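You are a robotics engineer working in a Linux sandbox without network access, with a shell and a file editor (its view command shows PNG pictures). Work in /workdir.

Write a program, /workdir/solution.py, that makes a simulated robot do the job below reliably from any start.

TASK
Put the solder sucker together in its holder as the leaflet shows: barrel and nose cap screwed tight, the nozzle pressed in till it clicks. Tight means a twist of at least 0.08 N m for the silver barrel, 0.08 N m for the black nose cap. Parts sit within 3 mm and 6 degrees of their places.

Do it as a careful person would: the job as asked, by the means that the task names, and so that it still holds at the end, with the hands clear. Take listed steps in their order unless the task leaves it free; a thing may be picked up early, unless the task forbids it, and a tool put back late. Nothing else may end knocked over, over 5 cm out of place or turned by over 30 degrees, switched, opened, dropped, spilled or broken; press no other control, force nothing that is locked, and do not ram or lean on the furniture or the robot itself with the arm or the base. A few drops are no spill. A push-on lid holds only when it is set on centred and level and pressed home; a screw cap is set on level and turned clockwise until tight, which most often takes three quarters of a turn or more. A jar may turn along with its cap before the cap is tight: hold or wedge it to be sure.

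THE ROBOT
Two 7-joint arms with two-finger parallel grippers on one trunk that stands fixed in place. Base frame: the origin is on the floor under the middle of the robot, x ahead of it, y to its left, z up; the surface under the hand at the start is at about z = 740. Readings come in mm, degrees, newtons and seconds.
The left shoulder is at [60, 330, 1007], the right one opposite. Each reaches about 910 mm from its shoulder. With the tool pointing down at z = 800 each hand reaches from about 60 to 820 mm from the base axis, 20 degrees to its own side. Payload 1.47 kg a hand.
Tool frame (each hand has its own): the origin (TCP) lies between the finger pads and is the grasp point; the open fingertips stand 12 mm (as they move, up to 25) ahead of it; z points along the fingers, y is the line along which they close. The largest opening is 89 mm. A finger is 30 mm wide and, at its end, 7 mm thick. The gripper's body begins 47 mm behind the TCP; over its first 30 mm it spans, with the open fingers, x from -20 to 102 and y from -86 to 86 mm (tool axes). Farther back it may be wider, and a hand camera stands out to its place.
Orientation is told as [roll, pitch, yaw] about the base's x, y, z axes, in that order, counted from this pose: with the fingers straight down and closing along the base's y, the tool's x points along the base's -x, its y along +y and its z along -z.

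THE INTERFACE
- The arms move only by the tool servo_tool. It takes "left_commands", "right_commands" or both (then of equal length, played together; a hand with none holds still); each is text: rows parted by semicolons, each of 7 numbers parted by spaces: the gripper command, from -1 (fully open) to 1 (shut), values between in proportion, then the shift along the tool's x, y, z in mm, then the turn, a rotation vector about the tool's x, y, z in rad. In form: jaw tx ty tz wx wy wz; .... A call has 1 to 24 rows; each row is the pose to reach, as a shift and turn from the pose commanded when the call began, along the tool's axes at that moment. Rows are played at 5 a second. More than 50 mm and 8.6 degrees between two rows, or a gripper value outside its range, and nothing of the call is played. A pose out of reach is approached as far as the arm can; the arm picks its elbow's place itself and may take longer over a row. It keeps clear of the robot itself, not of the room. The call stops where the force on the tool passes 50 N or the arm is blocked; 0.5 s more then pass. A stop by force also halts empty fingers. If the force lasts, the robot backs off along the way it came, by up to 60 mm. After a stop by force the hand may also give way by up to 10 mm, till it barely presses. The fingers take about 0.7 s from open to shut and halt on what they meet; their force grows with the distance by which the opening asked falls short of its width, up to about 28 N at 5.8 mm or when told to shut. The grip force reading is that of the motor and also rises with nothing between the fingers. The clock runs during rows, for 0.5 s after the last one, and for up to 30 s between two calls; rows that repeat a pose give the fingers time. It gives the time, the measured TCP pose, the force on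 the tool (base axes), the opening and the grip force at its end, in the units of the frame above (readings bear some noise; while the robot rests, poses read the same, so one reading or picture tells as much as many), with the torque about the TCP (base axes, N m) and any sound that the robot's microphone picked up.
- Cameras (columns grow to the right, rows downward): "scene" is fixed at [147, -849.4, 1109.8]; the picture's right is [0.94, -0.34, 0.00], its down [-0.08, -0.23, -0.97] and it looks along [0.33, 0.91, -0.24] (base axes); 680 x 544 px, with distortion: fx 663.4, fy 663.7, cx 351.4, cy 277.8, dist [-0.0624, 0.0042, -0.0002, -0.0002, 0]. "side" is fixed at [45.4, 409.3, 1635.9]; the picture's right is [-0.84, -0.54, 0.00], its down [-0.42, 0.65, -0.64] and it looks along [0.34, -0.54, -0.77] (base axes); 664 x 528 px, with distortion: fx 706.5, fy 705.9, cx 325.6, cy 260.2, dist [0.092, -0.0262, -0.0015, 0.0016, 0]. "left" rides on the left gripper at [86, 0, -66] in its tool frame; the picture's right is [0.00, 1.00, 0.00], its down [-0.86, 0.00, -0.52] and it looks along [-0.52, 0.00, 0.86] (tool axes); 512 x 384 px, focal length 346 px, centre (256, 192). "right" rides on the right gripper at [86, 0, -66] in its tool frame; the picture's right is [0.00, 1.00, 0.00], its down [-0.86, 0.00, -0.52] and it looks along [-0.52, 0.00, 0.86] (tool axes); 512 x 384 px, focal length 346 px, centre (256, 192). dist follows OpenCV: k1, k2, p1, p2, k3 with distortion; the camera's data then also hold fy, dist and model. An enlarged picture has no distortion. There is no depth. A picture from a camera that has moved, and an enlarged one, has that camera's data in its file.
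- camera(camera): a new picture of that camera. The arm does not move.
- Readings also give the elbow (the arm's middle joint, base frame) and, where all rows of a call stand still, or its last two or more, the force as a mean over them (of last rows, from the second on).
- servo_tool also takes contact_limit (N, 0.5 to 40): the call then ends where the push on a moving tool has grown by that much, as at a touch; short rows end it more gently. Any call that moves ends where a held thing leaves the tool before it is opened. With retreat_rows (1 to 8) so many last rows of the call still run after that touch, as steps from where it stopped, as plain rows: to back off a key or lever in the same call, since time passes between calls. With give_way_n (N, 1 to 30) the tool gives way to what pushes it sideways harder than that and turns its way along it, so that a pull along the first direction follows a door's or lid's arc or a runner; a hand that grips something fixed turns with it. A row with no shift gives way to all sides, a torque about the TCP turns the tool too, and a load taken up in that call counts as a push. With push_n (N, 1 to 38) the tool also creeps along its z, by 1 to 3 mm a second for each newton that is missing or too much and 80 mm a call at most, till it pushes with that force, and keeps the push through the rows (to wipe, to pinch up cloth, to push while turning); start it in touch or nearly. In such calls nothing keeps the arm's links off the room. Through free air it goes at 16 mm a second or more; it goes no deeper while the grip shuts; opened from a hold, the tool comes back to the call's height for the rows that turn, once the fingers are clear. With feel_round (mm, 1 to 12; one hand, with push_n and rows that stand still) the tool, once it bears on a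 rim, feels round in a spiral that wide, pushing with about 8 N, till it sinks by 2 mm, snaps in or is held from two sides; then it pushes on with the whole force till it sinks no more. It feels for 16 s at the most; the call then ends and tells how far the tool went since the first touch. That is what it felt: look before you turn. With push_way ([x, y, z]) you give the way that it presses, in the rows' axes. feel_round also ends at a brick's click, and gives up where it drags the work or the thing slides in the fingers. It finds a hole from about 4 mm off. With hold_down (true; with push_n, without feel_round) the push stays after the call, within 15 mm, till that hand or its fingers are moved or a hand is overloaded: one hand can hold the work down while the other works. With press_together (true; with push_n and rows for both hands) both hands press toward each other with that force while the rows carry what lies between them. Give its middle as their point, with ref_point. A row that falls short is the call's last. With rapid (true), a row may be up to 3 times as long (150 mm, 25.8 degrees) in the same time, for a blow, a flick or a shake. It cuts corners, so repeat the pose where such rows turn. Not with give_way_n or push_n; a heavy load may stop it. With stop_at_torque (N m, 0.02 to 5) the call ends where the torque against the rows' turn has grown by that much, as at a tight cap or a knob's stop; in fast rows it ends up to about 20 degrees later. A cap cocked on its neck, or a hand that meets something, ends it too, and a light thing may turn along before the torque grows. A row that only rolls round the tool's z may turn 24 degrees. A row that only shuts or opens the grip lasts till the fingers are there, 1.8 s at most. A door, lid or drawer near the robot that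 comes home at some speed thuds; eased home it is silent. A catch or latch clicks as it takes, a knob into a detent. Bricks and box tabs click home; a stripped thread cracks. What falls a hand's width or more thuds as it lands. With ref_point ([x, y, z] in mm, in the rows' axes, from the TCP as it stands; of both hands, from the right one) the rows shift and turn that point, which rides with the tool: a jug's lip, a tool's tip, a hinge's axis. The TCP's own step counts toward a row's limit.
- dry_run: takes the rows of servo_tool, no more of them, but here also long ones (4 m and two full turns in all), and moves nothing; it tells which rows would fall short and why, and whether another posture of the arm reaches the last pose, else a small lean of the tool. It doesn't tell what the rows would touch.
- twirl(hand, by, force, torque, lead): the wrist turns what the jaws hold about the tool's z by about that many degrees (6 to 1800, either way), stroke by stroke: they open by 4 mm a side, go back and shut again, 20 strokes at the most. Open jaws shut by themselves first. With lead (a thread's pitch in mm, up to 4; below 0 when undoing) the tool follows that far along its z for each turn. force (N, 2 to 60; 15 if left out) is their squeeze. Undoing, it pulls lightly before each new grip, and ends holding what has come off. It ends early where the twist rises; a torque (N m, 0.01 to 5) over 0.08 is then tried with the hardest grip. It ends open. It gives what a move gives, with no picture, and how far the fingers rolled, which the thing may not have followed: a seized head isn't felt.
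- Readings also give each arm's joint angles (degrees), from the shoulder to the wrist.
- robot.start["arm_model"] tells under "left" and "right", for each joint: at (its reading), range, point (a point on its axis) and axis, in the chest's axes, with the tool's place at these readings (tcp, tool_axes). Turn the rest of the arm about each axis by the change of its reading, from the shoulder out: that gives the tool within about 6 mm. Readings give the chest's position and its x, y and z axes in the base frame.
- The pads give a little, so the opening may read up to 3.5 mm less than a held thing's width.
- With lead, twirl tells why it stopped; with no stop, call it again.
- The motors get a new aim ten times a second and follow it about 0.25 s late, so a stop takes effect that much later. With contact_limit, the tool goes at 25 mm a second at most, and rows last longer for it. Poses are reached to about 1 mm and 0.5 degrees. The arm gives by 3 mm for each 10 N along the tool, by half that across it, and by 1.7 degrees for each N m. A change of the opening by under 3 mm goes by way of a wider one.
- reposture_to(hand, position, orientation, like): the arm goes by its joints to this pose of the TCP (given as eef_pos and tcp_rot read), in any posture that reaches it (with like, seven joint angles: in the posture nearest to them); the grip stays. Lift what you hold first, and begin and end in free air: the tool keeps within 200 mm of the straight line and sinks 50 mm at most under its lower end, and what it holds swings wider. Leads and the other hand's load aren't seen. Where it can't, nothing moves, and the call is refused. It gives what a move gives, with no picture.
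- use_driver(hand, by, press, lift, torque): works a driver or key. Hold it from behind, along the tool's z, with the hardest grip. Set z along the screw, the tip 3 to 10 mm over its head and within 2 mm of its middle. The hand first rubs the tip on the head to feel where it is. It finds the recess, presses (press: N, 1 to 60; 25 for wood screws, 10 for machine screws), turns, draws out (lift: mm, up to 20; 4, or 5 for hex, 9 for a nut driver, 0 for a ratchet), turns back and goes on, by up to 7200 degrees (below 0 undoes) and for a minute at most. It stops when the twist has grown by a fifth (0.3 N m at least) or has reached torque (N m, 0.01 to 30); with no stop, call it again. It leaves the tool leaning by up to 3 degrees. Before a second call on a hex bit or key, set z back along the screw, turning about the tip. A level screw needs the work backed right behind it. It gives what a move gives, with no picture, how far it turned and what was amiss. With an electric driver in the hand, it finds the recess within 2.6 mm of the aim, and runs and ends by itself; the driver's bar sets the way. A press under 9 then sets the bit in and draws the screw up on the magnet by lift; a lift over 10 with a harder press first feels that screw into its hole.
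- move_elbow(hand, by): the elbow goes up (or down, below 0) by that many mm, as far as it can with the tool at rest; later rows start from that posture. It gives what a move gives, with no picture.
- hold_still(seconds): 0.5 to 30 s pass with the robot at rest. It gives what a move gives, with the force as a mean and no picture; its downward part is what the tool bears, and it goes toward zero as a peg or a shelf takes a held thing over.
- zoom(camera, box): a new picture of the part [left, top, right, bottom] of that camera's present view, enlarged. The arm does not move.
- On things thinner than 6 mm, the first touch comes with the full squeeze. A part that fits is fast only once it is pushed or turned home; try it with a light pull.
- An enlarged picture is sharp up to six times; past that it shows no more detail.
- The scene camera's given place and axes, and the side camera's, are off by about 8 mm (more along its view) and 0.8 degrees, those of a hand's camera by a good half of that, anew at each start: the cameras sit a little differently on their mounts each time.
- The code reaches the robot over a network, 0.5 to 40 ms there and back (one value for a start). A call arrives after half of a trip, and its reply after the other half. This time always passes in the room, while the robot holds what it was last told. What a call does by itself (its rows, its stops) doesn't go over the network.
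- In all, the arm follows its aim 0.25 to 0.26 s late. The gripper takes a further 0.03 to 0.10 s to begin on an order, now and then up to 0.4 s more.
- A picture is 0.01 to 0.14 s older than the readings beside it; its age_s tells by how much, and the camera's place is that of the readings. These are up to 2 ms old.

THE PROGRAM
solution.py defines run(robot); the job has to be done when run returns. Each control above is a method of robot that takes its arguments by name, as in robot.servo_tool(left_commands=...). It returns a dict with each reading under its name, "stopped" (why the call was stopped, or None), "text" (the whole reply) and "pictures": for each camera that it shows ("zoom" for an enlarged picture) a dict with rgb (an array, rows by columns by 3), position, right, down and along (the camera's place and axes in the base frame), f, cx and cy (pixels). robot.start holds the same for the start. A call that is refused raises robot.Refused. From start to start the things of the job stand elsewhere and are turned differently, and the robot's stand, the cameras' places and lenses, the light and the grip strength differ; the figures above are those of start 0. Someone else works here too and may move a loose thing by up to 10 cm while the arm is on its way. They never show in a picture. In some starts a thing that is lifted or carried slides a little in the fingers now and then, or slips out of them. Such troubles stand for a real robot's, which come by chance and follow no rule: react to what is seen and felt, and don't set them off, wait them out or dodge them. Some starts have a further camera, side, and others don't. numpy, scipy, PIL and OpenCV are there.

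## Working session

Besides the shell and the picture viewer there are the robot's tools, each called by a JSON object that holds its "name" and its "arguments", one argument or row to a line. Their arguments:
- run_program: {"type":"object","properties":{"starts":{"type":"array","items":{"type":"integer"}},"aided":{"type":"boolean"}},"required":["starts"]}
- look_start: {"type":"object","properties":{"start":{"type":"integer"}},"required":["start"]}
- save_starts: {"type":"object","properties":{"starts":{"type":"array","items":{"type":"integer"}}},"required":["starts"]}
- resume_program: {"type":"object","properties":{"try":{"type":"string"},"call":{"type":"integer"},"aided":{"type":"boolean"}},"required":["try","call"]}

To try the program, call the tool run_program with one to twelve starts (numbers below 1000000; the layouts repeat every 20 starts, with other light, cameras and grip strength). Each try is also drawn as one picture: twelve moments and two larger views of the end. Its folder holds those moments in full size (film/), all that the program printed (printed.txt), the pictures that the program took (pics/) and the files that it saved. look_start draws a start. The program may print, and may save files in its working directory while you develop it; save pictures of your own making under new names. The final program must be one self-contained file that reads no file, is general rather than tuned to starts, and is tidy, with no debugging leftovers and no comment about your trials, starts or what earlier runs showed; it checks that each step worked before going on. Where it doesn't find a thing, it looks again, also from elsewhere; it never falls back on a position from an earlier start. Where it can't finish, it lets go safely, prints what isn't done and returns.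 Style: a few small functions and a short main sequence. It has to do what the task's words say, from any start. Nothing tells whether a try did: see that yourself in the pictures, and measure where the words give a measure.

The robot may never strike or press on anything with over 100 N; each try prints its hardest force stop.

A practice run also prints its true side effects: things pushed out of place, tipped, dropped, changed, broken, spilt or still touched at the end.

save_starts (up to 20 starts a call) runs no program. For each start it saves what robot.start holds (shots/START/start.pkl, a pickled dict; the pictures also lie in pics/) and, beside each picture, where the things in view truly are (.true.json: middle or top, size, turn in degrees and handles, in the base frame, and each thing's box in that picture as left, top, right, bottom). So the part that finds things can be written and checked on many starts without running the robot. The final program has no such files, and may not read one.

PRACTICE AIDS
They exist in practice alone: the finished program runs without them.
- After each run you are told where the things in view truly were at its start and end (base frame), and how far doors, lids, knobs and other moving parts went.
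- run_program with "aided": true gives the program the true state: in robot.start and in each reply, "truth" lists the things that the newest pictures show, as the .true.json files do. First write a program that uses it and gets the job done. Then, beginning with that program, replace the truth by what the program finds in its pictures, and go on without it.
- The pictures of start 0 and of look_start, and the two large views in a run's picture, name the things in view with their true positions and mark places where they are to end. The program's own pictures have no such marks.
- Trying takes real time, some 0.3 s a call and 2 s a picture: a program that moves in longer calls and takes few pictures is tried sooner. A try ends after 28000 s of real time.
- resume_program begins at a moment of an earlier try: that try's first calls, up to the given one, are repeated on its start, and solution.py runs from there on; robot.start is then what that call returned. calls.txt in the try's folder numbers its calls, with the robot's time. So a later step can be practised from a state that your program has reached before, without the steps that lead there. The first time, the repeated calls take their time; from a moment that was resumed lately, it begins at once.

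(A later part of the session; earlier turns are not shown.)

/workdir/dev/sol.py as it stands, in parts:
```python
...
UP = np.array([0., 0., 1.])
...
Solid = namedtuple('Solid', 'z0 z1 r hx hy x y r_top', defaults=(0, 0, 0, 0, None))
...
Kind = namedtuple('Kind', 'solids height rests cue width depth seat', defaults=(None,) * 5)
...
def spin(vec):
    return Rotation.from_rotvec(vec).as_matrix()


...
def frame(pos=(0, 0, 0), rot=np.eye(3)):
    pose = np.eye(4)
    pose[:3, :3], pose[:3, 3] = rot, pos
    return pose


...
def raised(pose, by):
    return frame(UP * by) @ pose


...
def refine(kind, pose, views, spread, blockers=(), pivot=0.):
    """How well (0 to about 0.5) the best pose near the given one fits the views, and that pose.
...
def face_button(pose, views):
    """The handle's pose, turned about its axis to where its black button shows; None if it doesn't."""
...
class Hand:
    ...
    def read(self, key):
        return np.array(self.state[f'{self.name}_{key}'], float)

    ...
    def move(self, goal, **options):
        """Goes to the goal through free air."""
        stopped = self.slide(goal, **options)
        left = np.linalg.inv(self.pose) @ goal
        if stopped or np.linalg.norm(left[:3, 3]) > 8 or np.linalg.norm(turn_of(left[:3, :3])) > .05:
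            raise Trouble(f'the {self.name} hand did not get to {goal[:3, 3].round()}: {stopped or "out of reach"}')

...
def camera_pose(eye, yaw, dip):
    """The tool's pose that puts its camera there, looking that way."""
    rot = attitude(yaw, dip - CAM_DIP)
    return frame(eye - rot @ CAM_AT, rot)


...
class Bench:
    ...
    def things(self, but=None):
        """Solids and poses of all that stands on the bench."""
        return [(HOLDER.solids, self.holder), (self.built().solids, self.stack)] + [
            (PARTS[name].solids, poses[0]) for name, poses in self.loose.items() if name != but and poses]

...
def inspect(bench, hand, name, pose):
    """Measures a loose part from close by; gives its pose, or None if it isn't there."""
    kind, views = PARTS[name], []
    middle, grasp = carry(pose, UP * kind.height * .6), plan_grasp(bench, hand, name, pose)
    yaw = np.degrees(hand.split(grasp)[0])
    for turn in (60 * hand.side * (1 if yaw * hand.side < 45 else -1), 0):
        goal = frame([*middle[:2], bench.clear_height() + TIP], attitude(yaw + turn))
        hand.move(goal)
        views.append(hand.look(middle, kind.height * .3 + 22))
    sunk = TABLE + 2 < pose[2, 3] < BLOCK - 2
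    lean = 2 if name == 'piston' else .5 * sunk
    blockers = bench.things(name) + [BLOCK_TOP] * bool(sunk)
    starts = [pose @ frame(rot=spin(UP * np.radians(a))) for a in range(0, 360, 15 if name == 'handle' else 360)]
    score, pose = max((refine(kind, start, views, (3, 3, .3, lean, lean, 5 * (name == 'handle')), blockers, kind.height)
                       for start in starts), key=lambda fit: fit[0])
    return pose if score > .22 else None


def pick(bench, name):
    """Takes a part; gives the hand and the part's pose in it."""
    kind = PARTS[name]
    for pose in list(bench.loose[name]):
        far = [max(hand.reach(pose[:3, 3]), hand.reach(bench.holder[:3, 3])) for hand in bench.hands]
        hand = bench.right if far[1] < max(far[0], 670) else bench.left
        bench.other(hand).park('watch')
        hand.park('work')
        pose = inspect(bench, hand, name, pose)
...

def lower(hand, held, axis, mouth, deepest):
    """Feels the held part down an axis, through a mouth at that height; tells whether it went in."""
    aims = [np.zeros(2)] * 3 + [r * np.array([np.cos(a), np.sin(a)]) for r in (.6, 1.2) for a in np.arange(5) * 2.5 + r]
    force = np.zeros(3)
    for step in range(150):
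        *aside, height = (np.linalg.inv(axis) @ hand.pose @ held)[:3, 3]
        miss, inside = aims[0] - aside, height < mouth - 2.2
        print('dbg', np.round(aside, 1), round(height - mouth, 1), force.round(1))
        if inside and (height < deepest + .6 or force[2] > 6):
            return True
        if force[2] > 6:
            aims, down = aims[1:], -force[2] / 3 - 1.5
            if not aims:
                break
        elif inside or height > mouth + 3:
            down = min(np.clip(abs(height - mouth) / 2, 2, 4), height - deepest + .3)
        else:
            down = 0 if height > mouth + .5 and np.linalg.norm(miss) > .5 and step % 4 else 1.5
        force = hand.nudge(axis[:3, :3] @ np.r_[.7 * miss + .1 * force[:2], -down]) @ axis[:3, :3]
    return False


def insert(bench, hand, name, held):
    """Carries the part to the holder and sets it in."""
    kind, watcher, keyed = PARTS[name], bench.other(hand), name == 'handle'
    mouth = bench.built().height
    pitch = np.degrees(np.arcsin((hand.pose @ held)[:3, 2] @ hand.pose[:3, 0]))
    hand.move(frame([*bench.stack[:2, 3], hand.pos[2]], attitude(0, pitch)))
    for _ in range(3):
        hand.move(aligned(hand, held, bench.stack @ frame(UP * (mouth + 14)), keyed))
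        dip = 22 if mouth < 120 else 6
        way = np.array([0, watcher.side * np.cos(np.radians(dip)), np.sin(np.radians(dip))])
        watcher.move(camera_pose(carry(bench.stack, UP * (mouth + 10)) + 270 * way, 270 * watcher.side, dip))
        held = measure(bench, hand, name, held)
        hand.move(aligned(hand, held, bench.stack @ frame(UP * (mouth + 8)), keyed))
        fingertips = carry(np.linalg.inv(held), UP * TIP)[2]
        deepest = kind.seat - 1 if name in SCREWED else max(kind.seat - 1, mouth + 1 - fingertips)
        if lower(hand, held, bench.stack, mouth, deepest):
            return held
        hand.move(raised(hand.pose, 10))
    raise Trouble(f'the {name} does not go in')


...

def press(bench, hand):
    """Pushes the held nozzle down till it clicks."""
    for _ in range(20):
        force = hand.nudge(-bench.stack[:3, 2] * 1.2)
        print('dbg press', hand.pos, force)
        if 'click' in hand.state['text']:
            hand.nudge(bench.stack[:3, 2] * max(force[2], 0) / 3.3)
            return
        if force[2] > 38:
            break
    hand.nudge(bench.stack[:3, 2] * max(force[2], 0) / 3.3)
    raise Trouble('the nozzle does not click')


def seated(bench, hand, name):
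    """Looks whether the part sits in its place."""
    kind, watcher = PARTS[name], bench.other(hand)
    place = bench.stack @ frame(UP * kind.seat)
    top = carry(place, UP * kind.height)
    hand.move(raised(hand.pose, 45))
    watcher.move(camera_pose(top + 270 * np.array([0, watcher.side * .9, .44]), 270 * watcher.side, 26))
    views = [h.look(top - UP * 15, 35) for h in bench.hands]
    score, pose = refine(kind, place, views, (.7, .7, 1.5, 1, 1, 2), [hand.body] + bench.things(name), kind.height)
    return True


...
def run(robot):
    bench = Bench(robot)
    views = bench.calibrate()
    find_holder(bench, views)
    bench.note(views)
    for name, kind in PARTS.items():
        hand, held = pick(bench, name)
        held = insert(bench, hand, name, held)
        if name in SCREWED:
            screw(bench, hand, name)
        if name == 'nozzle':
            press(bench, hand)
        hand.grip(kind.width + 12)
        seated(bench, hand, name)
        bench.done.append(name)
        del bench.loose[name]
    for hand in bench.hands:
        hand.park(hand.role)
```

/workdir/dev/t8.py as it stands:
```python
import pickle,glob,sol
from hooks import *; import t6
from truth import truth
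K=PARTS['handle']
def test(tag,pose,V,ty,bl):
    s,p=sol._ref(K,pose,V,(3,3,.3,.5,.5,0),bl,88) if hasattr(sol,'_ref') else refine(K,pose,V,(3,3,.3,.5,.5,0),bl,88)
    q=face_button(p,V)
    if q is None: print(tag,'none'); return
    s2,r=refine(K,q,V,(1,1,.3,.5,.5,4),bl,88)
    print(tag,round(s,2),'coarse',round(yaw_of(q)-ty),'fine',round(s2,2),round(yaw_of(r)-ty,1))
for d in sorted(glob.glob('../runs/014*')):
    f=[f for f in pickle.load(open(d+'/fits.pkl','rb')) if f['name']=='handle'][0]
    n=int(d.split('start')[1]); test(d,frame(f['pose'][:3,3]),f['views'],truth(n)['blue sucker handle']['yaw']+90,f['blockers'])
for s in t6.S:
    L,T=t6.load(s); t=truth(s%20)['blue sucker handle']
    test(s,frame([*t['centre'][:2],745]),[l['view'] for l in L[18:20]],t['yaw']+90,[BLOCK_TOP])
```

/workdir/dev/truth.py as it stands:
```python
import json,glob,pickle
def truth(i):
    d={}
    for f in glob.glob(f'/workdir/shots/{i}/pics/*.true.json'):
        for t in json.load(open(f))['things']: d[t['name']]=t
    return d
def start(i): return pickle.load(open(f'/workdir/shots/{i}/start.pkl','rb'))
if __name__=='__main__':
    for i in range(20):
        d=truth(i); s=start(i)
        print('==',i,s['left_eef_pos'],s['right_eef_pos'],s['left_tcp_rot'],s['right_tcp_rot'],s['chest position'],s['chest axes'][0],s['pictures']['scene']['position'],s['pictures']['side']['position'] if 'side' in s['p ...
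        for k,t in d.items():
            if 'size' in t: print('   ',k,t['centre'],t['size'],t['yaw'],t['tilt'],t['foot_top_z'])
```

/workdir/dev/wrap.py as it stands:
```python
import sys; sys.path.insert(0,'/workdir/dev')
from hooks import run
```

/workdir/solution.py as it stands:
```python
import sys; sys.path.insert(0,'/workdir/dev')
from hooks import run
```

```bash
cd /workdir/dev; python - <<'E'
s=open('sol.py').read()
a=s.index("    starts = [pose @ frame(rot=spin(UP * np.radians(a)))"); b=s.index("def pick(")
s=s[:a]+'''    score, pose = refine(kind, pose, views, (3, 3, .3, lean, lean, 0), blockers, kind.height)
    if name == 'handle' and score > .22:
        pose = face_button(pose, views)
        score, pose = (0, None) if pose is None else refine(kind, pose, views, (1, 1, .3, .5, .5, 4), blockers, kind.height)
    return pose if score > .22 else None


'''+s[b:]
s=s.replace("def lower(hand, held, axis, mouth, deepest):","def lower(hand, held, axis, mouth, deepest, firm):")
s=s.replace("if inside and (height < deepest + .6 or force[2] > 6):","if inside and (height < deepest + .6 or force[2] > firm):")
s=s.replace("        if force[2] > 6:\n            aims","        if force[2] > firm:\n            aims")
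s=s.replace("if lower(hand, held, bench.stack, mouth, deepest):","if lower(hand, held, bench.stack, mouth, deepest, 16 if name == 'nozzle' else 6):")
a=s.index("def press("); b=s.index("def seated(")
s=s[:a]+s[b:]
s=s.replace("""        if name == 'nozzle':
            press(bench, hand)
""","")
s=s.replace("""    hand.move(raised(hand.pose, 45))
    watcher.move""","""    hand.move(raised(hand.pose, 45))
    if name in ('spring', 'filter'):
        hand.move(camera_pose(top + UP * 170, 0, 90))
        kind = Kind([Solid(kind.height, kind.height, kind.solids[0].r)], kind.height)
    watcher.move""")
s=s.replace("[hand.body] + bench.things(name), kind.height)\n    return True","[hand.body] + bench.things(name) * (name not in ('spring', 'filter')), kind.height)\n    return True")
open('sol.py','w').write(s)
E
cp wrap.py ../solution.py; python -c "import sol"
```

```text
(no output)
```

{"name": "run_program", "arguments": {
  "starts": [0,1,2,3,6,10,11,12,13,14]
}}

```text
start 0: the program ran to its end; ended at 869 s after 441 calls; force stops 0; side effects: none; picture: runs/015_start0/film.png
truly, at the start (base frame, mm): blue sucker handle middle [377.0, 0.0, 789.0], turned -115.0 degrees; brass piston middle [416.0, 81.0, 783.0], turned -115.0 degrees; steel spring middle [564.0, 129.0, 760.0], turned -52.0 degrees; yellow filter middle [329.0, 5.0, 771.0], turned 112.0 degrees; silver barrel middle [546.0, 8.0, 777.0], turned -5.0 degrees; black nose cap middle [307.0, 70.0, 774.0], turned -177.0 degrees; white nozzle middle [274.0, 46.0, 774.0], turned -115.0 degrees; sucker parts block middle [347.0, 65.0, 753.0], turned -115.0 degrees; silver heat sink middle [445.0, -390.0, 750.0], turned -95.0 degrees; yellow taped transformer middle [325.0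, -390.0, 754.0], turned -84.0 degrees; leaflet middle [759.0, -107.0, 873.0], turned -85.0 degrees; brown flat box left side middle [401.0, -476.0, 741.0], turned to 0.0 degrees (shut 90.0, open 0.0); brown flat box left back ear middle [493.0, -476.0, 741.0], turned to 0.0 degrees (shut 90.0, open 0.0); brown flat box left front ear middle [307.0, -476.0, 741.0], turned to -0.0 degrees (shut 90.0, open 0.0); brown flat box left lid wing middle [583.0, -486.0, 741.0], turned to 0.0 degrees (shut 90.0, open 0.0)
truly, at the end (base frame, mm): blue sucker handle middle [434.0, -100.0, 792.0], turned -91.0 degrees; brass piston middle [436.0, -100.0, 814.0], turned -116.0 degrees; steel spring middle [436.0, -100.0, 872.0], turned -36.0 degrees; yellow filter middle [436.0, -101.0, 897.0], turned 118.0 degrees; silver barrel middle [435.0, -100.0, 866.0], turned -7.0 degrees; black nose cap middle [435.0, -100.0, 903.0], turned -179.0 degrees; white nozzle middle [435.0, -100.0, 919.0], turned -115.0 degrees; sucker parts block middle [347.0, 64.0, 753.0], turned -115.0 degrees; leaflet middle [759.0, -107.0, 873.0], turned -85.0 degrees; silver heat sink middle [445.0, -390.0, 750.0], turned -95.0 degrees; yellow taped transformer middle [325.0, -390.0, 754.0], turned -84.0 degrees; brown flat box left side middle [401.0, -476.0, 741.0], turned to 0.0 degrees (shut 90.0, open 0.0); brown flat box left back ear middle [493.0, -476.0, 741.0], turned to 0.0 degrees (shut 90.0, open 0.0)
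truly, parts that move: brown flat box left side turns from 90 (shut) to 0 (open) degrees: 0 at the start, 0 to 0 on the way, 0 at the end; brown flat box left back ear turns from 90 (shut) to 0 (open) degrees: 0 at the start, 0 to 0 on the way, 0 at the end; brown flat box left front ear turns from 90 (shut) to 0 (open) degrees: -0 at the start, -0 to -0 on the way, -0 at the end; brown flat box left lid wing turns from 90 (shut) to 0 (open) degrees: 0 at the start, 0 to 0 on the way, 0 at the end; brown flat box back wall turns from 90 (shut) to 0 (open) degrees: -0 at the start, -0 to -0 on the way, -0 at the end; brown flat box front wall turns from 90 (shut) to 0 (open) degrees: -0 at the start, -0 to -0 on the way, -0 at the end
EXC Trouble('the right hand did not get to [ 436. -100.  984.]: out of reach')

start 1: the program ran to its end; ended at 910 s after 449 calls; force stops 0; side effects: none; picture: runs/015_start1/film.png
truly, at the start (base frame, mm): blue sucker handle middle [485.0, 59.0, 789.0], turned -99.0 degrees; brass piston middle [500.0, 148.0, 783.0], turned -99.0 degrees; steel spring middle [362.0, -85.0, 760.0], turned 89.0 degrees; yellow filter middle [388.0, 169.0, 771.0], turned -99.0 degrees; silver barrel middle [552.0, 148.0, 777.0], turned -176.0 degrees; black nose cap middle [381.0, 121.0, 774.0], turned -99.0 degrees; white nozzle middle [373.0, 74.0, 774.0], turned -99.0 degrees; sucker parts block middle [438.0, 112.0, 753.0], turned -99.0 degrees; leaflet middle [706.0, -19.0, 873.0], turned -99.0 degrees; silver heat sink middle [445.0, -340.0, 750.0], turned -95.0 degrees; yellow taped transformer middle [325.0, -340.0, 754.0], turned -84.0 degrees; brown flat box left back ear middle [492.0, -426.0, 741.0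], turned to 0.0 degrees (shut 90.0, open 0.0); brown flat box left side middle [401.0, -426.0, 741.0], turned to 0.0 degrees (shut 90.0, open 0.0); brown flat box left front ear middle [307.0, -426.0, 741.0], turned to -0.0 degrees (shut 90.0, open 0.0); brown flat box left lid wing middle [582.0, -436.0, 741.0], turned to 0.0 degrees (shut 90.0, open 0.0)
truly, at the end (base frame, mm): blue sucker handle middle [434.0, -50.0, 792.0], turned -92.0 degrees; brass piston middle [435.0, -50.0, 814.0], turned -100.0 degrees; steel spring middle [436.0, -49.0, 872.0], turned 108.0 degrees; yellow filter middle [436.0, -49.0, 897.0], turned -27.0 degrees; silver barrel middle [435.0, -50.0, 866.0], turned -177.0 degrees; black nose cap middle [435.0, -50.0, 903.0], turned -101.0 degrees; white nozzle middle [435.0, -50.0, 919.0], turned -99.0 degrees; silver heat sink middle [445.0, -340.0, 750.0], turned -95.0 degrees; yellow taped transformer middle [325.0, -340.0, 754.0], turned -84.0 degrees; brown flat box left side middle [401.0, -426.0, 741.0], turned to 0.0 degrees (shut 90.0, open 0.0); brown flat box left back ear middle [492.0, -426.0, 741.0], turned to 0.0 degrees (shut 90.0, open 0.0); brown flat box left front ear middle [307.0, -426.0, 741.0], turned to -0.0 degrees (shut 90.0, open 0.0); brown flat box left lid wing middle [582.0, -436.0, 741.0], turned to 0.0 degrees (shut 90.0, open 0.0); brown flat box middle [401.0, -540.0, 741.0], turned -90.0 degrees; brown flat box back wall middle [493.0, -540.0, 741.0], turned to -0.0 degrees (shut 90.0, open 0.0); brown flat box front wall middle [310.0, -540.0, 741.0], turned to -0.0 degrees (shut 90.0, open 0.0)
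truly, parts that move: brown flat box left back ear turns from 90 (shut) to 0 (open) degrees: 0 at the start, 0 to 0 on the way, 0 at the end; brown flat box left side turns from 90 (shut) to 0 (open) degrees: 0 at the start, 0 to 0 on the way, 0 at the end; brown flat box left front ear turns from 90 (shut) to 0 (open) degrees: -0 at the start, -0 to -0 on the way, -0 at the end; brown flat box left lid wing turns from 90 (shut) to 0 (open) degrees: 0 at the start, 0 to 0 on the way, 0 at the end; brown flat box back wall turns from 90 (shut) to 0 (open) degrees: -0 at the start, -0 to -0 on the way, -0 at the end; brown flat box front wall turns from 90 (shut) to 0 (open) degrees: -0 at the start, -0 to -0 on the way, -0 at the end

start 2: the program did not end by itself; ended at 94 s after 75 calls; force stops 0; side effects: none; picture: runs/015_start2/film.png
truly, at the start (base frame, mm): blue sucker handle middle [544.0, 71.0, 789.0], turned -89.0 degrees; brass piston middle [543.0, 161.0, 783.0], turned -89.0 degrees; steel spring middle [284.0, -37.0, 760.0], turned -157.0 degrees; yellow filter middle [429.0, 162.0, 771.0], turned -89.0 degrees; silver barrel middle [554.0, -55.0, 777.0], turned -115.0 degrees; black nose cap middle [474.0, 97.0, 774.0], turned -3.0 degrees; white nozzle middle [431.0, 66.0, 774.0], turned -89.0 degrees; silver heat sink middle [495.0, -340.0, 750.0], turned -95.0 degrees; yellow taped transformer middle [375.0, -340.0, 754.0], turned -84.0 degrees; brown flat box left side middle [451.0, -426.0, 741.0], turned to 0.0 degrees (shut 90.0, open 0.0); brown flat box left back ear middle [543.0, -426.0, 741.0], turned to 0.0 degrees (shut 90.0, open 0.0); brown flat box left front ear middle [357.0, -426.0, 741.0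], turned to -0.0 degrees (shut 90.0, open 0.0); sucker parts block middle [488.0, 116.0, 753.0], turned -89.0 degrees; brown flat box left lid wing middle [633.0, -436.0, 741.0], turned to 0.0 degrees (shut 90.0, open 0.0); brown flat box middle [452.0, -540.0, 741.0], turned -90.0 degrees; brown flat box back wall middle [543.0, -540.0, 741.0], turned to -0.0 degrees (shut 90.0, open 0.0)
truly, at the end (base frame, mm): blue sucker handle middle [544.0, 71.0, 789.0], turned -89.0 degrees; brass piston middle [543.0, 161.0, 783.0], turned -89.0 degrees; steel spring middle [284.0, -37.0, 760.0], turned -157.0 degrees; yellow filter middle [429.0, 162.0, 771.0], turned -89.0 degrees; silver barrel middle [554.0, -55.0, 777.0], turned -115.0 degrees; black nose cap middle [474.0, 97.0, 774.0], turned -3.0 degrees; white nozzle middle [431.0, 66.0, 774.0], turned -89.0 degrees; sucker parts block middle [488.0, 116.0, 753.0], turned -89.0 degrees; silver heat sink middle [495.0, -340.0, 750.0], turned -95.0 degrees; leaflet middle [809.0, -62.0, 873.0], turned -92.0 degrees; yellow taped transformer middle [375.0, -340.0, 754.0], turned -84.0 degrees; brown flat box left side middle [451.0, -426.0, 741.0], turned to 0.0 degrees (shut 90.0, open 0.0); brown flat box left back ear middle [543.0, -426.0, 741.0], turned to 0.0 degrees (shut 90.0, open 0.0); brown flat box left front ear middle [357.0, -426.0, 741.0], turned to -0.0 degrees (shut 90.0, open 0.0); brown flat box left lid wing middle [633.0, -436.0, 741.0], turned to 0.0 degrees (shut 90.0, open 0.0)
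truly, parts that move: brown flat box left side turns from 90 (shut) to 0 (open) degrees: 0 at the start, 0 to 0 on the way, 0 at the end; brown flat box left back ear turns from 90 (shut) to 0 (open) degrees: 0 at the start, 0 to 0 on the way, 0 at the end; brown flat box left front ear turns from 90 (shut) to 0 (open) degrees: -0 at the start, -0 to -0 on the way, -0 at the end; brown flat box left lid wing turns from 90 (shut) to 0 (open) degrees: 0 at the start, 0 to 0 on the way, 0 at the end; brown flat box back wall turns from 90 (shut) to 0 (open) degrees: -0 at the start, -0 to -0 on the way, -0 at the end; brown flat box front wall turns from 90 (shut) to 0 (open) degrees: -0 at the start, -0 to -0 on the way, -0 at the end; brown flat box wall top turns from 90 (shut) to 0 (open) degrees: -0 at the start, -0 to -0 on the way, -0 at the end

start 3: the program ran to its end; ended at 879 s after 445 calls; force stops 0; side effects: none; picture: runs/015_start3/film.png
truly, at the start (base frame, mm): blue sucker handle middle [559.0, 71.0, 789.0], turned -88.0 degrees; brass piston middle [557.0, 162.0, 783.0], turned -88.0 degrees; steel spring middle [378.0, 103.0, 760.0], turned -175.0 degrees; yellow filter middle [524.0, 150.0, 771.0], turned -110.0 degrees; silver barrel middle [493.0, 225.0, 777.0], turned 142.0 degrees; black nose cap middle [506.0, 56.0, 774.0], turned 1.0 degrees; white nozzle middle [446.0, 65.0, 774.0], turned -88.0 degrees; silver heat sink middle [495.0, -290.0, 750.0], turned -95.0 degrees; sucker parts block middle [503.0, 115.0, 753.0], turned -88.0 degrees; yellow taped transformer middle [375.0, -290.0, 754.0], turned -84.0 degrees; leaflet middle [807.0, -3.0, 873.0], turned -90.0 degrees; brown flat box left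 side middle [451.0, -376.0, 741.0], turned to 0.0 degrees (shut 90.0, open 0.0); brown flat box left back ear middle [543.0, -376.0, 741.0], turned to 0.0 degrees (shut 90.0, open 0.0); brown flat box left front ear middle [357.0, -376.0, 741.0], turned to -0.0 degrees (shut 90.0, open 0.0); brown flat box left lid wing middle [632.0, -386.0, 741.0], turned to 0.0 degrees (shut 90.0, open 0.0)
truly, at the end (base frame, mm): blue sucker handle middle [483.0, 0.0, 792.0], turned -92.0 degrees; brass piston middle [485.0, 0.0, 814.0], turned -89.0 degrees; steel spring middle [485.0, 0.0, 872.0], turned -167.0 degrees; yellow filter middle [485.0, 0.0, 897.0], turned -111.0 degrees; silver barrel middle [485.0, 0.0, 866.0], turned 140.0 degrees; black nose cap middle [485.0, 0.0, 903.0], turned -32.0 degrees; white nozzle middle [485.0, 0.0, 919.0], turned -74.0 degrees; yellow taped transformer middle [375.0, -290.0, 754.0], turned -84.0 degrees; brown flat box left side middle [451.0, -376.0, 741.0], turned to 0.0 degrees (shut 90.0, open 0.0); silver heat sink middle [495.0, -290.0, 750.0], turned -95.0 degrees; brown flat box left front ear middle [357.0, -376.0, 741.0], turned to -0.0 degrees (shut 90.0, open 0.0); brown flat box left back ear middle [543.0, -376.0, 741.0], turned to 0.0 degrees (shut 90.0, open 0.0); brown flat box middle [451.0, -490.0, 741.0], turned -90.0 degrees; brown flat box front wall middle [360.0, -490.0, 741.0], turned to -0.0 degrees (shut 90.0, open 0.0); brown flat box wall top middle [334.0, -490.0, 741.0], turned to -0.0 degrees (shut 90.0, open 0.0); brown flat box back wall middle [543.0, -490.0, 741.0], turned to -0.0 degrees (shut 90.0, open 0.0)
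truly, parts that move: brown flat box left side turns from 90 (shut) to 0 (open) degrees: 0 at the start, 0 to 0 on the way, 0 at the end; brown flat box left back ear turns from 90 (shut) to 0 (open) degrees: 0 at the start, 0 to 0 on the way, 0 at the end; brown flat box left front ear turns from 90 (shut) to 0 (open) degrees: -0 at the start, -0 to -0 on the way, -0 at the end; brown flat box left lid wing turns from 90 (shut) to 0 (open) degrees: 0 at the start, 0 to 0 on the way, 0 at the end; brown flat box front wall turns from 90 (shut) to 0 (open) degrees: -0 at the start, -0 to -0 on the way, -0 at the end; brown flat box wall top turns from 90 (shut) to 0 (open) degrees: -0 at the start, -0 to -0 on the way, -0 at the end; brown flat box back wall turns from 90 (shut) to 0 (open) degrees: -0 at the start, -0 to -0 on the way, -0 at the end; brown flat box inner wall turns from 90 (shut) to 0 (open) degrees: 0 at the start, 0 to 0 on the way, 0 at the end

start 6: the program ran to its end; ended at 293 s after 195 calls; force stops 0; side effects: none; picture: runs/015_start6/film.png
truly, at the start (base frame, mm): blue sucker handle middle [550.0, 69.0, 789.0], turned -87.0 degrees; brass piston middle [546.0, 160.0, 783.0], turned -87.0 degrees; steel spring middle [304.0, -14.0, 760.0], turned 129.0 degrees; yellow filter middle [503.0, 170.0, 771.0], turned -75.0 degrees; silver barrel middle [645.0, -95.0, 777.0], turned -87.0 degrees; black nose cap middle [472.0, 91.0, 774.0], turned -13.0 degrees; white nozzle middle [438.0, 61.0, 774.0], turned -87.0 degrees; sucker parts block middle [493.0, 112.0, 753.0], turned -87.0 degrees; yellow taped transformer middle [375.0, -340.0, 754.0], turned -84.0 degrees; silver heat sink middle [495.0,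 -340.0, 750.0], turned -95.0 degrees; brown flat box left front ear middle [357.0, -426.0, 741.0], turned to -0.0 degrees (shut 90.0, open 0.0)
truly, at the end (base frame, mm): blue sucker handle middle [484.0, -50.0, 792.0], turned -93.0 degrees; brass piston middle [546.0, 160.0, 783.0], turned -87.0 degrees; steel spring middle [304.0, -14.0, 760.0], turned 129.0 degrees; yellow filter middle [503.0, 170.0, 771.0], turned -75.0 degrees; silver barrel middle [645.0, -95.0, 777.0], turned -87.0 degrees; black nose cap middle [472.0, 91.0, 774.0], turned -13.0 degrees; white nozzle middle [438.0, 61.0, 774.0], turned -87.0 degrees; sucker parts block middle [493.0, 112.0, 753.0], turned -87.0 degrees; silver heat sink middle [495.0, -340.0, 750.0], turned -95.0 degrees; leaflet middle [812.0, -49.0, 873.0], turned -89.0 degrees; yellow taped transformer middle [375.0, -340.0, 754.0], turned -84.0 degrees; brown flat box left side middle [451.0, -426.0, 741.0], turned to 0.0 degrees (shut 90.0, open 0.0); brown flat box left back ear middle [543.0, -426.0, 741.0], turned to 0.0 degrees (shut 90.0, open 0.0); brown flat box left front ear middle [357.0, -426.0, 741.0], turned to -0.0 degrees (shut 90.0, open 0.0); brown flat box left lid wing middle [633.0, -436.0, 741.0], turned to 0.0 degrees (shut 90.0, open 0.0)
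truly, parts that move: brown flat box left front ear turns from 90 (shut) to 0 (open) degrees: -0 at the start, -0 to -0 on the way, -0 at the end; brown flat box left side turns from 90 (shut) to 0 (open) degrees: 0 at the start, 0 to 0 on the way, 0 at the end; brown flat box left back ear turns from 90 (shut) to 0 (open) degrees: 0 at the start, 0 to 0 on the way, 0 at the end; brown flat box front wall turns from 90 (shut) to 0 (open) degrees: -0 at the start, -0 to -0 on the way, -0 at the end; brown flat box wall top turns from 90 (shut) to 0 (open) degrees: -0 at the start, -0 to -0 on the way, -0 at the end; brown flat box back wall turns from 90 (shut) to 0 (open) degrees: -0 at the start, -0 to -0 on the way, -0 at the end; brown flat box left lid wing turns from 90 (shut) to 0 (open) degrees: 0 at the start, 0 to 0 on the way, 0 at the end
EXC Trouble('the right hand did not get to [485. -50. 878.]: out of reach')

start 10: the program did not end by itself; ended at 92 s after 74 calls; force stops 0; side effects: none; picture: runs/015_start10/film.png
truly, at the start (base frame, mm): blue sucker handle middle [512.0, 18.0, 789.0], turned -108.0 degrees; brass piston middle [541.0, 103.0, 783.0], turned -108.0 degrees; steel spring middle [346.0, 87.0, 760.0], turned 62.0 degrees; yellow filter middle [458.0, 83.0, 771.0], turned 141.0 degrees; silver barrel middle [268.0, 64.0, 777.0], turned -149.0 degrees; black nose cap middle [419.0, 96.0, 774.0], turned -108.0 degrees; white nozzle middle [405.0, 50.0, 774.0], turned -108.0 degrees; leaflet middle [710.0, -149.0, 873.0], turned -89.0 degrees; silver heat sink middle [445.0, -390.0, 750.0], turned -95.0 degrees; sucker parts block middle [475.0, 78.0, 753.0], turned -108.0 degrees; yellow taped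 transformer middle [325.0, -390.0, 754.0], turned -84.0 degrees; brown flat box left side middle [401.0, -476.0, 741.0], turned to 0.0 degrees (shut 90.0, open 0.0); brown flat box left back ear middle [493.0, -476.0, 741.0], turned to 0.0 degrees (shut 90.0, open 0.0); brown flat box left front ear middle [307.0, -476.0, 741.0], turned to -0.0 degrees (shut 90.0, open 0.0)
truly, at the end (base frame, mm): blue sucker handle middle [512.0, 18.0, 789.0], turned -108.0 degrees; brass piston middle [541.0, 103.0, 783.0], turned -108.0 degrees; steel spring middle [346.0, 87.0, 760.0], turned 62.0 degrees; yellow filter middle [458.0, 83.0, 771.0], turned 141.0 degrees; silver barrel middle [268.0, 64.0, 777.0], turned -149.0 degrees; black nose cap middle [419.0, 96.0, 774.0], turned -108.0 degrees; white nozzle middle [405.0, 50.0, 774.0], turned -108.0 degrees; sucker parts block middle [475.0, 78.0, 753.0], turned -108.0 degrees; leaflet middle [710.0, -149.0, 873.0], turned -89.0 degrees; silver heat sink middle [445.0, -390.0, 750.0], turned -95.0 degrees; yellow taped transformer middle [325.0, -390.0, 754.0], turned -84.0 degrees; brown flat box left side middle [401.0, -476.0, 741.0], turned to 0.0 degrees (shut 90.0, open 0.0); brown flat box left back ear middle [493.0, -476.0, 741.0], turned to 0.0 degrees (shut 90.0, open 0.0); brown flat box left front ear middle [307.0, -476.0, 741.0], turned to -0.0 degrees (shut 90.0, open 0.0); brown flat box left lid wing middle [583.0, -486.0, 741.0], turned to 0.0 degrees (shut 90.0, open 0.0)
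truly, parts that move: brown flat box left side turns from 90 (shut) to 0 (open) degrees: 0 at the start, 0 to 0 on the way, 0 at the end; brown flat box left back ear turns from 90 (shut) to 0 (open) degrees: 0 at the start, 0 to 0 on the way, 0 at the end; brown flat box left front ear turns from 90 (shut) to 0 (open) degrees: -0 at the start, -0 to -0 on the way, -0 at the end; brown flat box left lid wing turns from 90 (shut) to 0 (open) degrees: 0 at the start, 0 to 0 on the way, 0 at the end; brown flat box back wall turns from 90 (shut) to 0 (open) degrees: -0 at the start, -0 to -0 on the way, -0 at the end; brown flat box front wall turns from 90 (shut) to 0 (open) degrees: -0 at the start, -0 to -0 on the way, -0 at the end

start 11: the program ran to its end; ended at 859 s after 432 calls; force stops 0; side effects: none; picture: runs/015_start11/film.png
truly, at the start (base frame, mm): blue sucker handle middle [402.0, -84.0, 789.0], turned -59.0 degrees; brass piston middle [356.0, -6.0, 783.0], turned -59.0 degrees; steel spring middle [489.0, 21.0, 760.0], turned 136.0 degrees; yellow filter middle [268.0, -46.0, 771.0], turned 131.0 degrees; silver barrel middle [546.0, -229.0, 777.0], turned 93.0 degrees; black nose cap middle [289.0, -86.0, 774.0], turned -123.0 degrees; white nozzle middle [307.0, -144.0, 774.0], turned -59.0 degrees; silver heat sink middle [445.0, -490.0, 750.0], turned -95.0 degrees; brown flat box left back ear middle [493.0, -576.0, 741.0], turned to 0.0 degrees (shut 90.0, open 0.0); yellow taped transformer middle [325.0, -490.0, 754.0], turned -84.0 degrees; brown flat box left side middle [402.0, -576.0, 741.0], turned to 0.0 degrees (shut 90.0, open 0.0); brown flat box left lid wing middle [583.0, -586.0, 741.0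], turned to 0.0 degrees (shut 90.0, open 0.0); sucker parts block middle [331.0, -73.0, 753.0], turned -59.0 degrees; leaflet middle [712.0, -239.0, 873.0], turned -90.0 degrees; brown flat box left front ear middle [307.0, -576.0, 741.0], turned to -0.0 degrees (shut 90.0, open 0.0); brown flat box back wall middle [493.0, -690.0, 741.0], turned to -0.0 degrees (shut 90.0, open 0.0)
truly, at the end (base frame, mm): blue sucker handle middle [434.0, -200.0, 792.0], turned -92.0 degrees; brass piston middle [436.0, -200.0, 814.0], turned -60.0 degrees; steel spring middle [435.0, -201.0, 872.0], turned 156.0 degrees; yellow filter middle [435.0, -201.0, 897.0], turned 172.0 degrees; silver barrel middle [435.0, -200.0, 866.0], turned 91.0 degrees; black nose cap middle [435.0, -200.0, 903.0], turned -124.0 degrees; white nozzle middle [435.0, -200.0, 919.0], turned -57.0 degrees; sucker parts block middle [331.0, -73.0, 753.0], turned -59.0 degrees; leaflet middle [712.0, -239.0, 873.0], turned -90.0 degrees; silver heat sink middle [445.0, -490.0, 750.0], turned -95.0 degrees; yellow taped transformer middle [325.0, -490.0, 754.0], turned -84.0 degrees; brown flat box left side middle [402.0, -576.0, 741.0], turned to 0.0 degrees (shut 90.0, open 0.0); brown flat box left back ear middle [493.0, -576.0, 741.0], turned to 0.0 degrees (shut 90.0, open 0.0)
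truly, parts that move: brown flat box left back ear turns from 90 (shut) to 0 (open) degrees: 0 at the start, 0 to 0 on the way, 0 at the end; brown flat box left side turns from 90 (shut) to 0 (open) degrees: 0 at the start, 0 to 0 on the way, 0 at the end; brown flat box left lid wing turns from 90 (shut) to 0 (open) degrees: 0 at the start, 0 to 0 on the way, 0 at the end; brown flat box left front ear turns from 90 (shut) to 0 (open) degrees: -0 at the start, -0 to -0 on the way, -0 at the end; brown flat box back wall turns from 90 (shut) to 0 (open) degrees: -0 at the start, -0 to -0 on the way, -0 at the end
EXC Trouble('the right hand did not get to [ 434. -200.  985.]: out of reach')

start 12: the program ran to its end; ended at 543 s after 282 calls; force stops 0; side effects: none; picture: runs/015_start12/film.png
truly, at the start (base frame, mm): blue sucker handle middle [603.0, -14.0, 789.0], turned -115.0 degrees; brass piston middle [643.0, 67.0, 783.0], turned -115.0 degrees; steel spring middle [673.0, 56.0, 760.0], turned -43.0 degrees; yellow filter middle [541.0, 119.0, 771.0], turned -115.0 degrees; silver barrel middle [430.0, -36.0, 777.0], turned 35.0 degrees; black nose cap middle [586.0, 78.0, 774.0], turned 3.0 degrees; white nozzle middle [500.0, 32.0, 774.0], turned -115.0 degrees; sucker parts block middle [573.0, 51.0, 753.0], turned -115.0 degrees; yellow taped transformer middle [425.0, -440.0, 754.0], turned -84.0 degrees; silver heat sink middle [545.0, -440.0, 750.0], turned -95.0 degrees
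truly, at the end (base frame, mm): blue sucker handle middle [534.0, -150.0, 792.0], turned -90.0 degrees; brass piston middle [535.0, -150.0, 814.0], turned -115.0 degrees; steel spring middle [535.0, -148.0, 872.0], turned -48.0 degrees; yellow filter middle [541.0, 119.0, 771.0], turned -115.0 degrees; silver barrel middle [535.0, -150.0, 866.0], turned 35.0 degrees; black nose cap middle [586.0, 78.0, 774.0], turned 3.0 degrees; white nozzle middle [501.0, 32.0, 774.0], turned -115.0 degrees; yellow taped transformer middle [425.0, -440.0, 754.0], turned -84.0 degrees; sucker parts block middle [573.0, 51.0, 753.0], turned -115.0 degrees; brown flat box left side middle [502.0, -526.0, 741.0], turned to 0.0 degrees (shut 90.0, open 0.0); leaflet middle [860.0, -102.0, 873.0], turned -88.0 degrees; brown flat box left lid wing middle [683.0, -536.0, 741.0], turned to 0.0 degrees (shut 90.0, open 0.0)
truly, parts that move: brown flat box left front ear turns from 90 (shut) to 0 (open) degrees: -0 at the start, -0 to -0 on the way, -0 at the end; brown flat box left side turns from 90 (shut) to 0 (open) degrees: 0 at the start, 0 to 0 on the way, 0 at the end; brown flat box left back ear turns from 90 (shut) to 0 (open) degrees: 0 at the start, 0 to 0 on the way, 0 at the end; brown flat box left lid wing turns from 90 (shut) to 0 (open) degrees: 0 at the start, 0 to 0 on the way, 0 at the end; brown flat box front wall turns from 90 (shut) to 0 (open) degrees: -0 at the start, -0 to -0 on the way, -0 at the end; brown flat box wall top turns from 90 (shut) to 0 (open) degrees: -0 at the start, -0 to -0 on the way, -0 at the end; brown flat box inner wall turns from 90 (shut) to 0 (open) degrees: 0 at the start, 0 to 0 on the way, 0 at the end
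EXC Trouble('the left hand did not get to [ 575. -150.  962.]: out of reach')

start 13: the program ran to its end; ended at 834 s after 416 calls; force stops 0; side effects: none; picture: runs/015_start13/film.png
truly, at the start (base frame, mm): blue sucker handle middle [502.0, 59.0, 789.0], turned -94.0 degrees; brass piston middle [509.0, 150.0, 783.0], turned -94.0 degrees; steel spring middle [541.0, -117.0, 760.0], turned -150.0 degrees; yellow filter middle [483.0, 106.0, 771.0], turned -116.0 degrees; silver barrel middle [593.0, 164.0, 777.0], turned 132.0 degrees; black nose cap middle [393.0, 112.0, 774.0], turned -94.0 degrees; white nozzle middle [390.0, 65.0, 774.0], turned -94.0 degrees; sucker parts block middle [451.0, 109.0, 753.0], turned -94.0 degrees; leaflet middle [719.0, -86.0, 873.0], turned -90.0 degrees; silver heat sink middle [495.0, -340.0, 750.0], turned -95.0 degrees; yellow taped transformer middle [375.0, -340.0, 754.0], turned -84.0 degrees; brown flat box left side middle [451.0, -426.0, 741.0], turned to 0.0 degrees (shut 90.0, open 0.0); brown flat box left front ear middle [357.0, -426.0, 741.0], turned to -0.0 degrees (shut 90.0, open 0.0); brown flat box left back ear middle [542.0, -426.0, 741.0], turned to 0.0 degrees (shut 90.0, open 0.0)
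truly, at the end (base frame, mm): blue sucker handle middle [483.0, -50.0, 792.0], turned -90.0 degrees; brass piston middle [484.0, -50.0, 814.0], turned -93.0 degrees; steel spring middle [484.0, -49.0, 872.0], turned -139.0 degrees; yellow filter middle [485.0, -49.0, 897.0], turned -103.0 degrees; silver barrel middle [485.0, -50.0, 866.0], turned 132.0 degrees; black nose cap middle [485.0, -50.0, 903.0], turned -138.0 degrees; white nozzle middle [485.0, -50.0, 919.0], turned -94.0 degrees; sucker parts block middle [451.0, 109.0, 753.0], turned -94.0 degrees; leaflet middle [719.0, -86.0, 873.0], turned -90.0 degrees; silver heat sink middle [495.0, -340.0, 750.0], turned -95.0 degrees; yellow taped transformer middle [375.0, -340.0, 754.0], turned -84.0 degrees; brown flat box left side middle [451.0, -426.0, 741.0], turned to 0.0 degrees (shut 90.0, open 0.0); brown flat box left back ear middle [542.0, -426.0, 741.0], turned to 0.0 degrees (shut 90.0, open 0.0)
truly, parts that move: brown flat box left side turns from 90 (shut) to 0 (open) degrees: 0 at the start, 0 to 0 on the way, 0 at the end; brown flat box left front ear turns from 90 (shut) to 0 (open) degrees: -0 at the start, -0 to -0 on the way, -0 at the end; brown flat box left back ear turns from 90 (shut) to 0 (open) degrees: 0 at the start, 0 to 0 on the way, 0 at the end; brown flat box front wall turns from 90 (shut) to 0 (open) degrees: -0 at the start, -0 to -0 on the way, -0 at the end; brown flat box wall top turns from 90 (shut) to 0 (open) degrees: -0 at the start, -0 to -0 on the way, -0 at the end; brown flat box back wall turns from 90 (shut) to 0 (open) degrees: -0 at the start, -0 to -0 on the way, -0 at the end; brown flat box left lid wing turns from 90 (shut) to 0 (open) degrees: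 0 at the start, 0 to 0 on the way, 0 at the end
EXC Trouble('the right hand did not get to [486. -50. 984.]: out of reach')

start 14: the program ran to its end; ended at 862 s after 442 calls; force stops 0; side effects: none; picture: runs/015_start14/film.png
truly, at the start (base frame, mm): blue sucker handle middle [543.0, 66.0, 789.0], turned -85.0 degrees; brass piston middle [536.0, 156.0, 783.0], turned -85.0 degrees; steel spring middle [587.0, -14.0, 760.0], turned 8.0 degrees; yellow filter middle [537.0, 120.0, 771.0], turned 21.0 degrees; silver barrel middle [339.0, 78.0, 777.0], turned -135.0 degrees; black nose cap middle [427.0, 101.0, 774.0], turned -85.0 degrees; white nozzle middle [431.0, 54.0, 774.0], turned -85.0 degrees; sucker parts block middle [484.0, 107.0, 753.0], turned -85.0 degrees; yellow taped transformer middle [375.0, -340.0, 754.0], turned -84.0 degrees; silver heat sink middle [495.0, -340.0, 750.0], turned -95.0 degrees
truly, at the end (base frame, mm): blue sucker handle middle [483.0, -50.0, 792.0], turned -90.0 degrees; brass piston middle [485.0, -50.0, 814.0], turned -84.0 degrees; steel spring middle [485.0, -49.0, 872.0], turned 10.0 degrees; yellow filter middle [485.0, -50.0, 897.0], turned 24.0 degrees; silver barrel middle [485.0, -50.0, 866.0], turned -134.0 degrees; black nose cap middle [485.0, -50.0, 903.0], turned -129.0 degrees; white nozzle middle [485.0, -50.0, 919.0], turned -84.0 degrees; sucker parts block middle [484.0, 107.0, 753.0], turned -85.0 degrees; leaflet middle [729.0, -30.0, 873.0], turned -94.0 degrees; silver heat sink middle [495.0, -340.0, 750.0], turned -95.0 degrees; yellow taped transformer middle [375.0, -340.0, 754.0], turned -84.0 degrees
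truly, parts that move: brown flat box left side turns from 90 (shut) to 0 (open) degrees: 0 at the start, 0 to 0 on the way, 0 at the end; brown flat box left front ear turns from 90 (shut) to 0 (open) degrees: -0 at the start, -0 to -0 on the way, -0 at the end; brown flat box left back ear turns from 90 (shut) to 0 (open) degrees: 0 at the start, 0 to 0 on the way, 0 at the end; brown flat box back wall turns from 90 (shut) to 0 (open) degrees: -0 at the start, -0 to -0 on the way, -0 at the end; brown flat box left lid wing turns from 90 (shut) to 0 (open) degrees: 0 at the start, 0 to 0 on the way, 0 at the end; brown flat box inner wall turns from 90 (shut) to 0 (open) degrees: 0 at the start, 0 to 0 on the way, 0 at the end
EXC Trouble('the right hand did not get to [484. -49. 984.]: out of reach')
```

```bash
cd /workdir/runs; for s in 2 10; do echo == $s; tail -n 5 015_start$s/o.txt | cut -c1-400; cat 015_start$s/printed.txt | tail -n 5; tail -n 3 015_start$s/calls.txt | cut -c1-200; done; for s in 0 6 12; do echo == $s; tail -n 4 015_start$s/c.txt | cut -c1-420; done; nproc; free -g
```

```text
== 2
  search holder [(0.37, 485, -50, 740), (0.14, 428, 135, 740), (0.13, 428, 117, 740)]
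  fit holder 0.38 foot [484.59 -50.27 739.96] axis [0. 0.] yaw -0.9 | moved [-0.41 -0.77 -0.04] top [-0.41 -0.77 -0.04] pics [1, 2, 3]
  search handle [(0.28, 545, 70, 745), (0.05, 734, -142, 745), (0.03, 556, 90, 745)]
  search piston [(0.27, 431, 158, 745), (0.24, 542, 160, 745), (0.06, 538, 86, 745)]
  search barrel [(0.26, 554, -56, 740), (0.18, 548, 74, 740), (0.18, 486, 111, 766)]
73 89.7 s zoom
74 93.5 s servo_tool
75 93.8 s zoom
== 10
  search handle [(0.31, 514, 16, 745), (0.05, 624, -220, 745), (0.03, 516, 34, 745)]
  search piston [(0.28, 540, 102, 745), (0.08, 494, 22, 745), (0.08, 456, 93, 745)]
  search barrel [(0.37, 266, 64, 740), (0.23, 514, 16, 766), (0.22, 514, 15, 740)]
  search spring [(0.31, 346, 87, 740), (0.23, 348, 88, 766), (0.13, 650, -69, 766)]
  search filter [(0.4, 458, 82, 766), (0.21, 460, 90, 740), (0.12, 536, 12, 740)]
72 88.9 s zoom
73 92.3 s servo_tool
74 92.3 s zoom
== 0
#438 t863.1 servo_tool right n3 {} -> [435.7, -100.4, 939.7] [-0.2, -0.5, 0.1] F[-0.5, -0.8, 14.3] T[-0.04, 0.0, 0.03] gap 12.0 27.9  [-93.2, 6.8, 126.2, 126.1, -7.0, 57.8, -143.2]
#439 t864.6 servo_tool right n3 {} -> [435.6, -100.3, 939.7] [-0.1, -0.6, 0.1] F[-0.4, 1.0, 16.2] T[-0.04, -0.01, 0.02] gap 12.0 28.2  [-93.2, 6.9, 126.2, 126.2, -7.1, 57.7, -143.1]
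#440 t867.0 servo_tool right n4 {} -> [435.6, -100.3, 939.2] [-0.1, -0.5, 0.1] F[0.1, 0.4, -0.4] T[-0.01, 0.03, 0.01] gap 24.3 0.0  [-92.8, 7.0, 125.9, 126.3, -7.1, 57.6, -143.0]
#441 t868.6 servo_tool right n4 {} -> [433.0, -102.0, 975.6] [-0.6, -0.4, 0.1] F[0.0, -0.2, -0.4] T[0.03, -0.01, 0.02] gap 24.3 0.1  [-91.9, 11.1, 126.8, 122.4, -10.5, 64.6, -140.1]
== 6
#192 t288.2 servo_tool right n3 {} -> [485.1, -50.5, 832.9] [0.7, 1.5, 10.6] F[0.6, 0.6, 5.8] T[0.02, -0.05, 0.12] gap 20.3 19.5  [-103.9, -25.6, 133.5, 116.0, 25.9, 50.0, -175.7]
#193 t289.6 servo_tool right n3 {} -> [485.3, -50.3, 832.8] [0.6, 1.7, 10.6] F[-1.9, 0.2, 14.6] T[-0.14, 0.1, 0.09] gap 20.3 19.7  [-104.0, -25.9, 133.5, 115.7, 26.0, 50.3, -175.7]
#194 t291.8 servo_tool right n4 {} -> [485.2, -50.2, 833.0] [0.6, 1.6, 10.7] F[0.4, 0.0, 1.0] T[-0.04, 0.02, 0.01] gap 32.9 0.0  [-103.8, -25.8, 133.4, 115.8, 25.9, 50.2, -175.7]
#195 t293.4 servo_tool right n4 {} -> [485.7, -49.9, 868.6] [0.6, 1.6, 10.1] F[-0.2, -1.2, 1.2] T[0.01, 0.0, 0.0] gap 32.9 0.0  [-101.2, -22.3, 130.1, 114.1, 22.2, 54.6, -172.8]
== 12
#279 t538.0 servo_tool left n3 {} -> [535.2, -149.6, 929.6] [0.3, -0.4, 0.3] F[-0.3, -0.2, -0.4] T[-0.02, -0.02, 0.0] gap 13.0 21.8  [19.5, 58.4, 59.1, 53.6, -47.5, 87.7, -116.5]
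#280 t539.9 servo_tool left n4 {} -> [535.2, -149.5, 929.6] [0.3, -0.4, 0.3] F[-0.5, 0.0, 0.7] T[-0.01, 0.02, 0.01] gap 25.6 0.0  [19.5, 58.4, 59.1, 53.6, -47.5, 87.7, -116.5]
#281 t541.5 servo_tool left n4 {} -> [534.3, -148.7, 974.5] [0.3, -0.4, 0.3] F[0.0, -0.1, -0.1] T[-0.01, 0.0, -0.01] gap 25.6 0.0  [24.0, 57.4, 58.1, 44.3, -46.3, 94.3, -119.2]
#282 t542.6 servo_tool left n7 {} -> [538.5, -148.8, 972.9] [0.2, 3.1, 0.3] F[-0.5, -0.7, -1.0] T[0.01, -0.02, 0.0] gap 25.6 0.1  [33.3, 63.9, 54.9, 24.9, -45.9, 102.5, -125.4]
2
               total        used        free      shared  buff/cache   available
Mem:               3           0           3           0           0           3
Swap:              0           0           0
```

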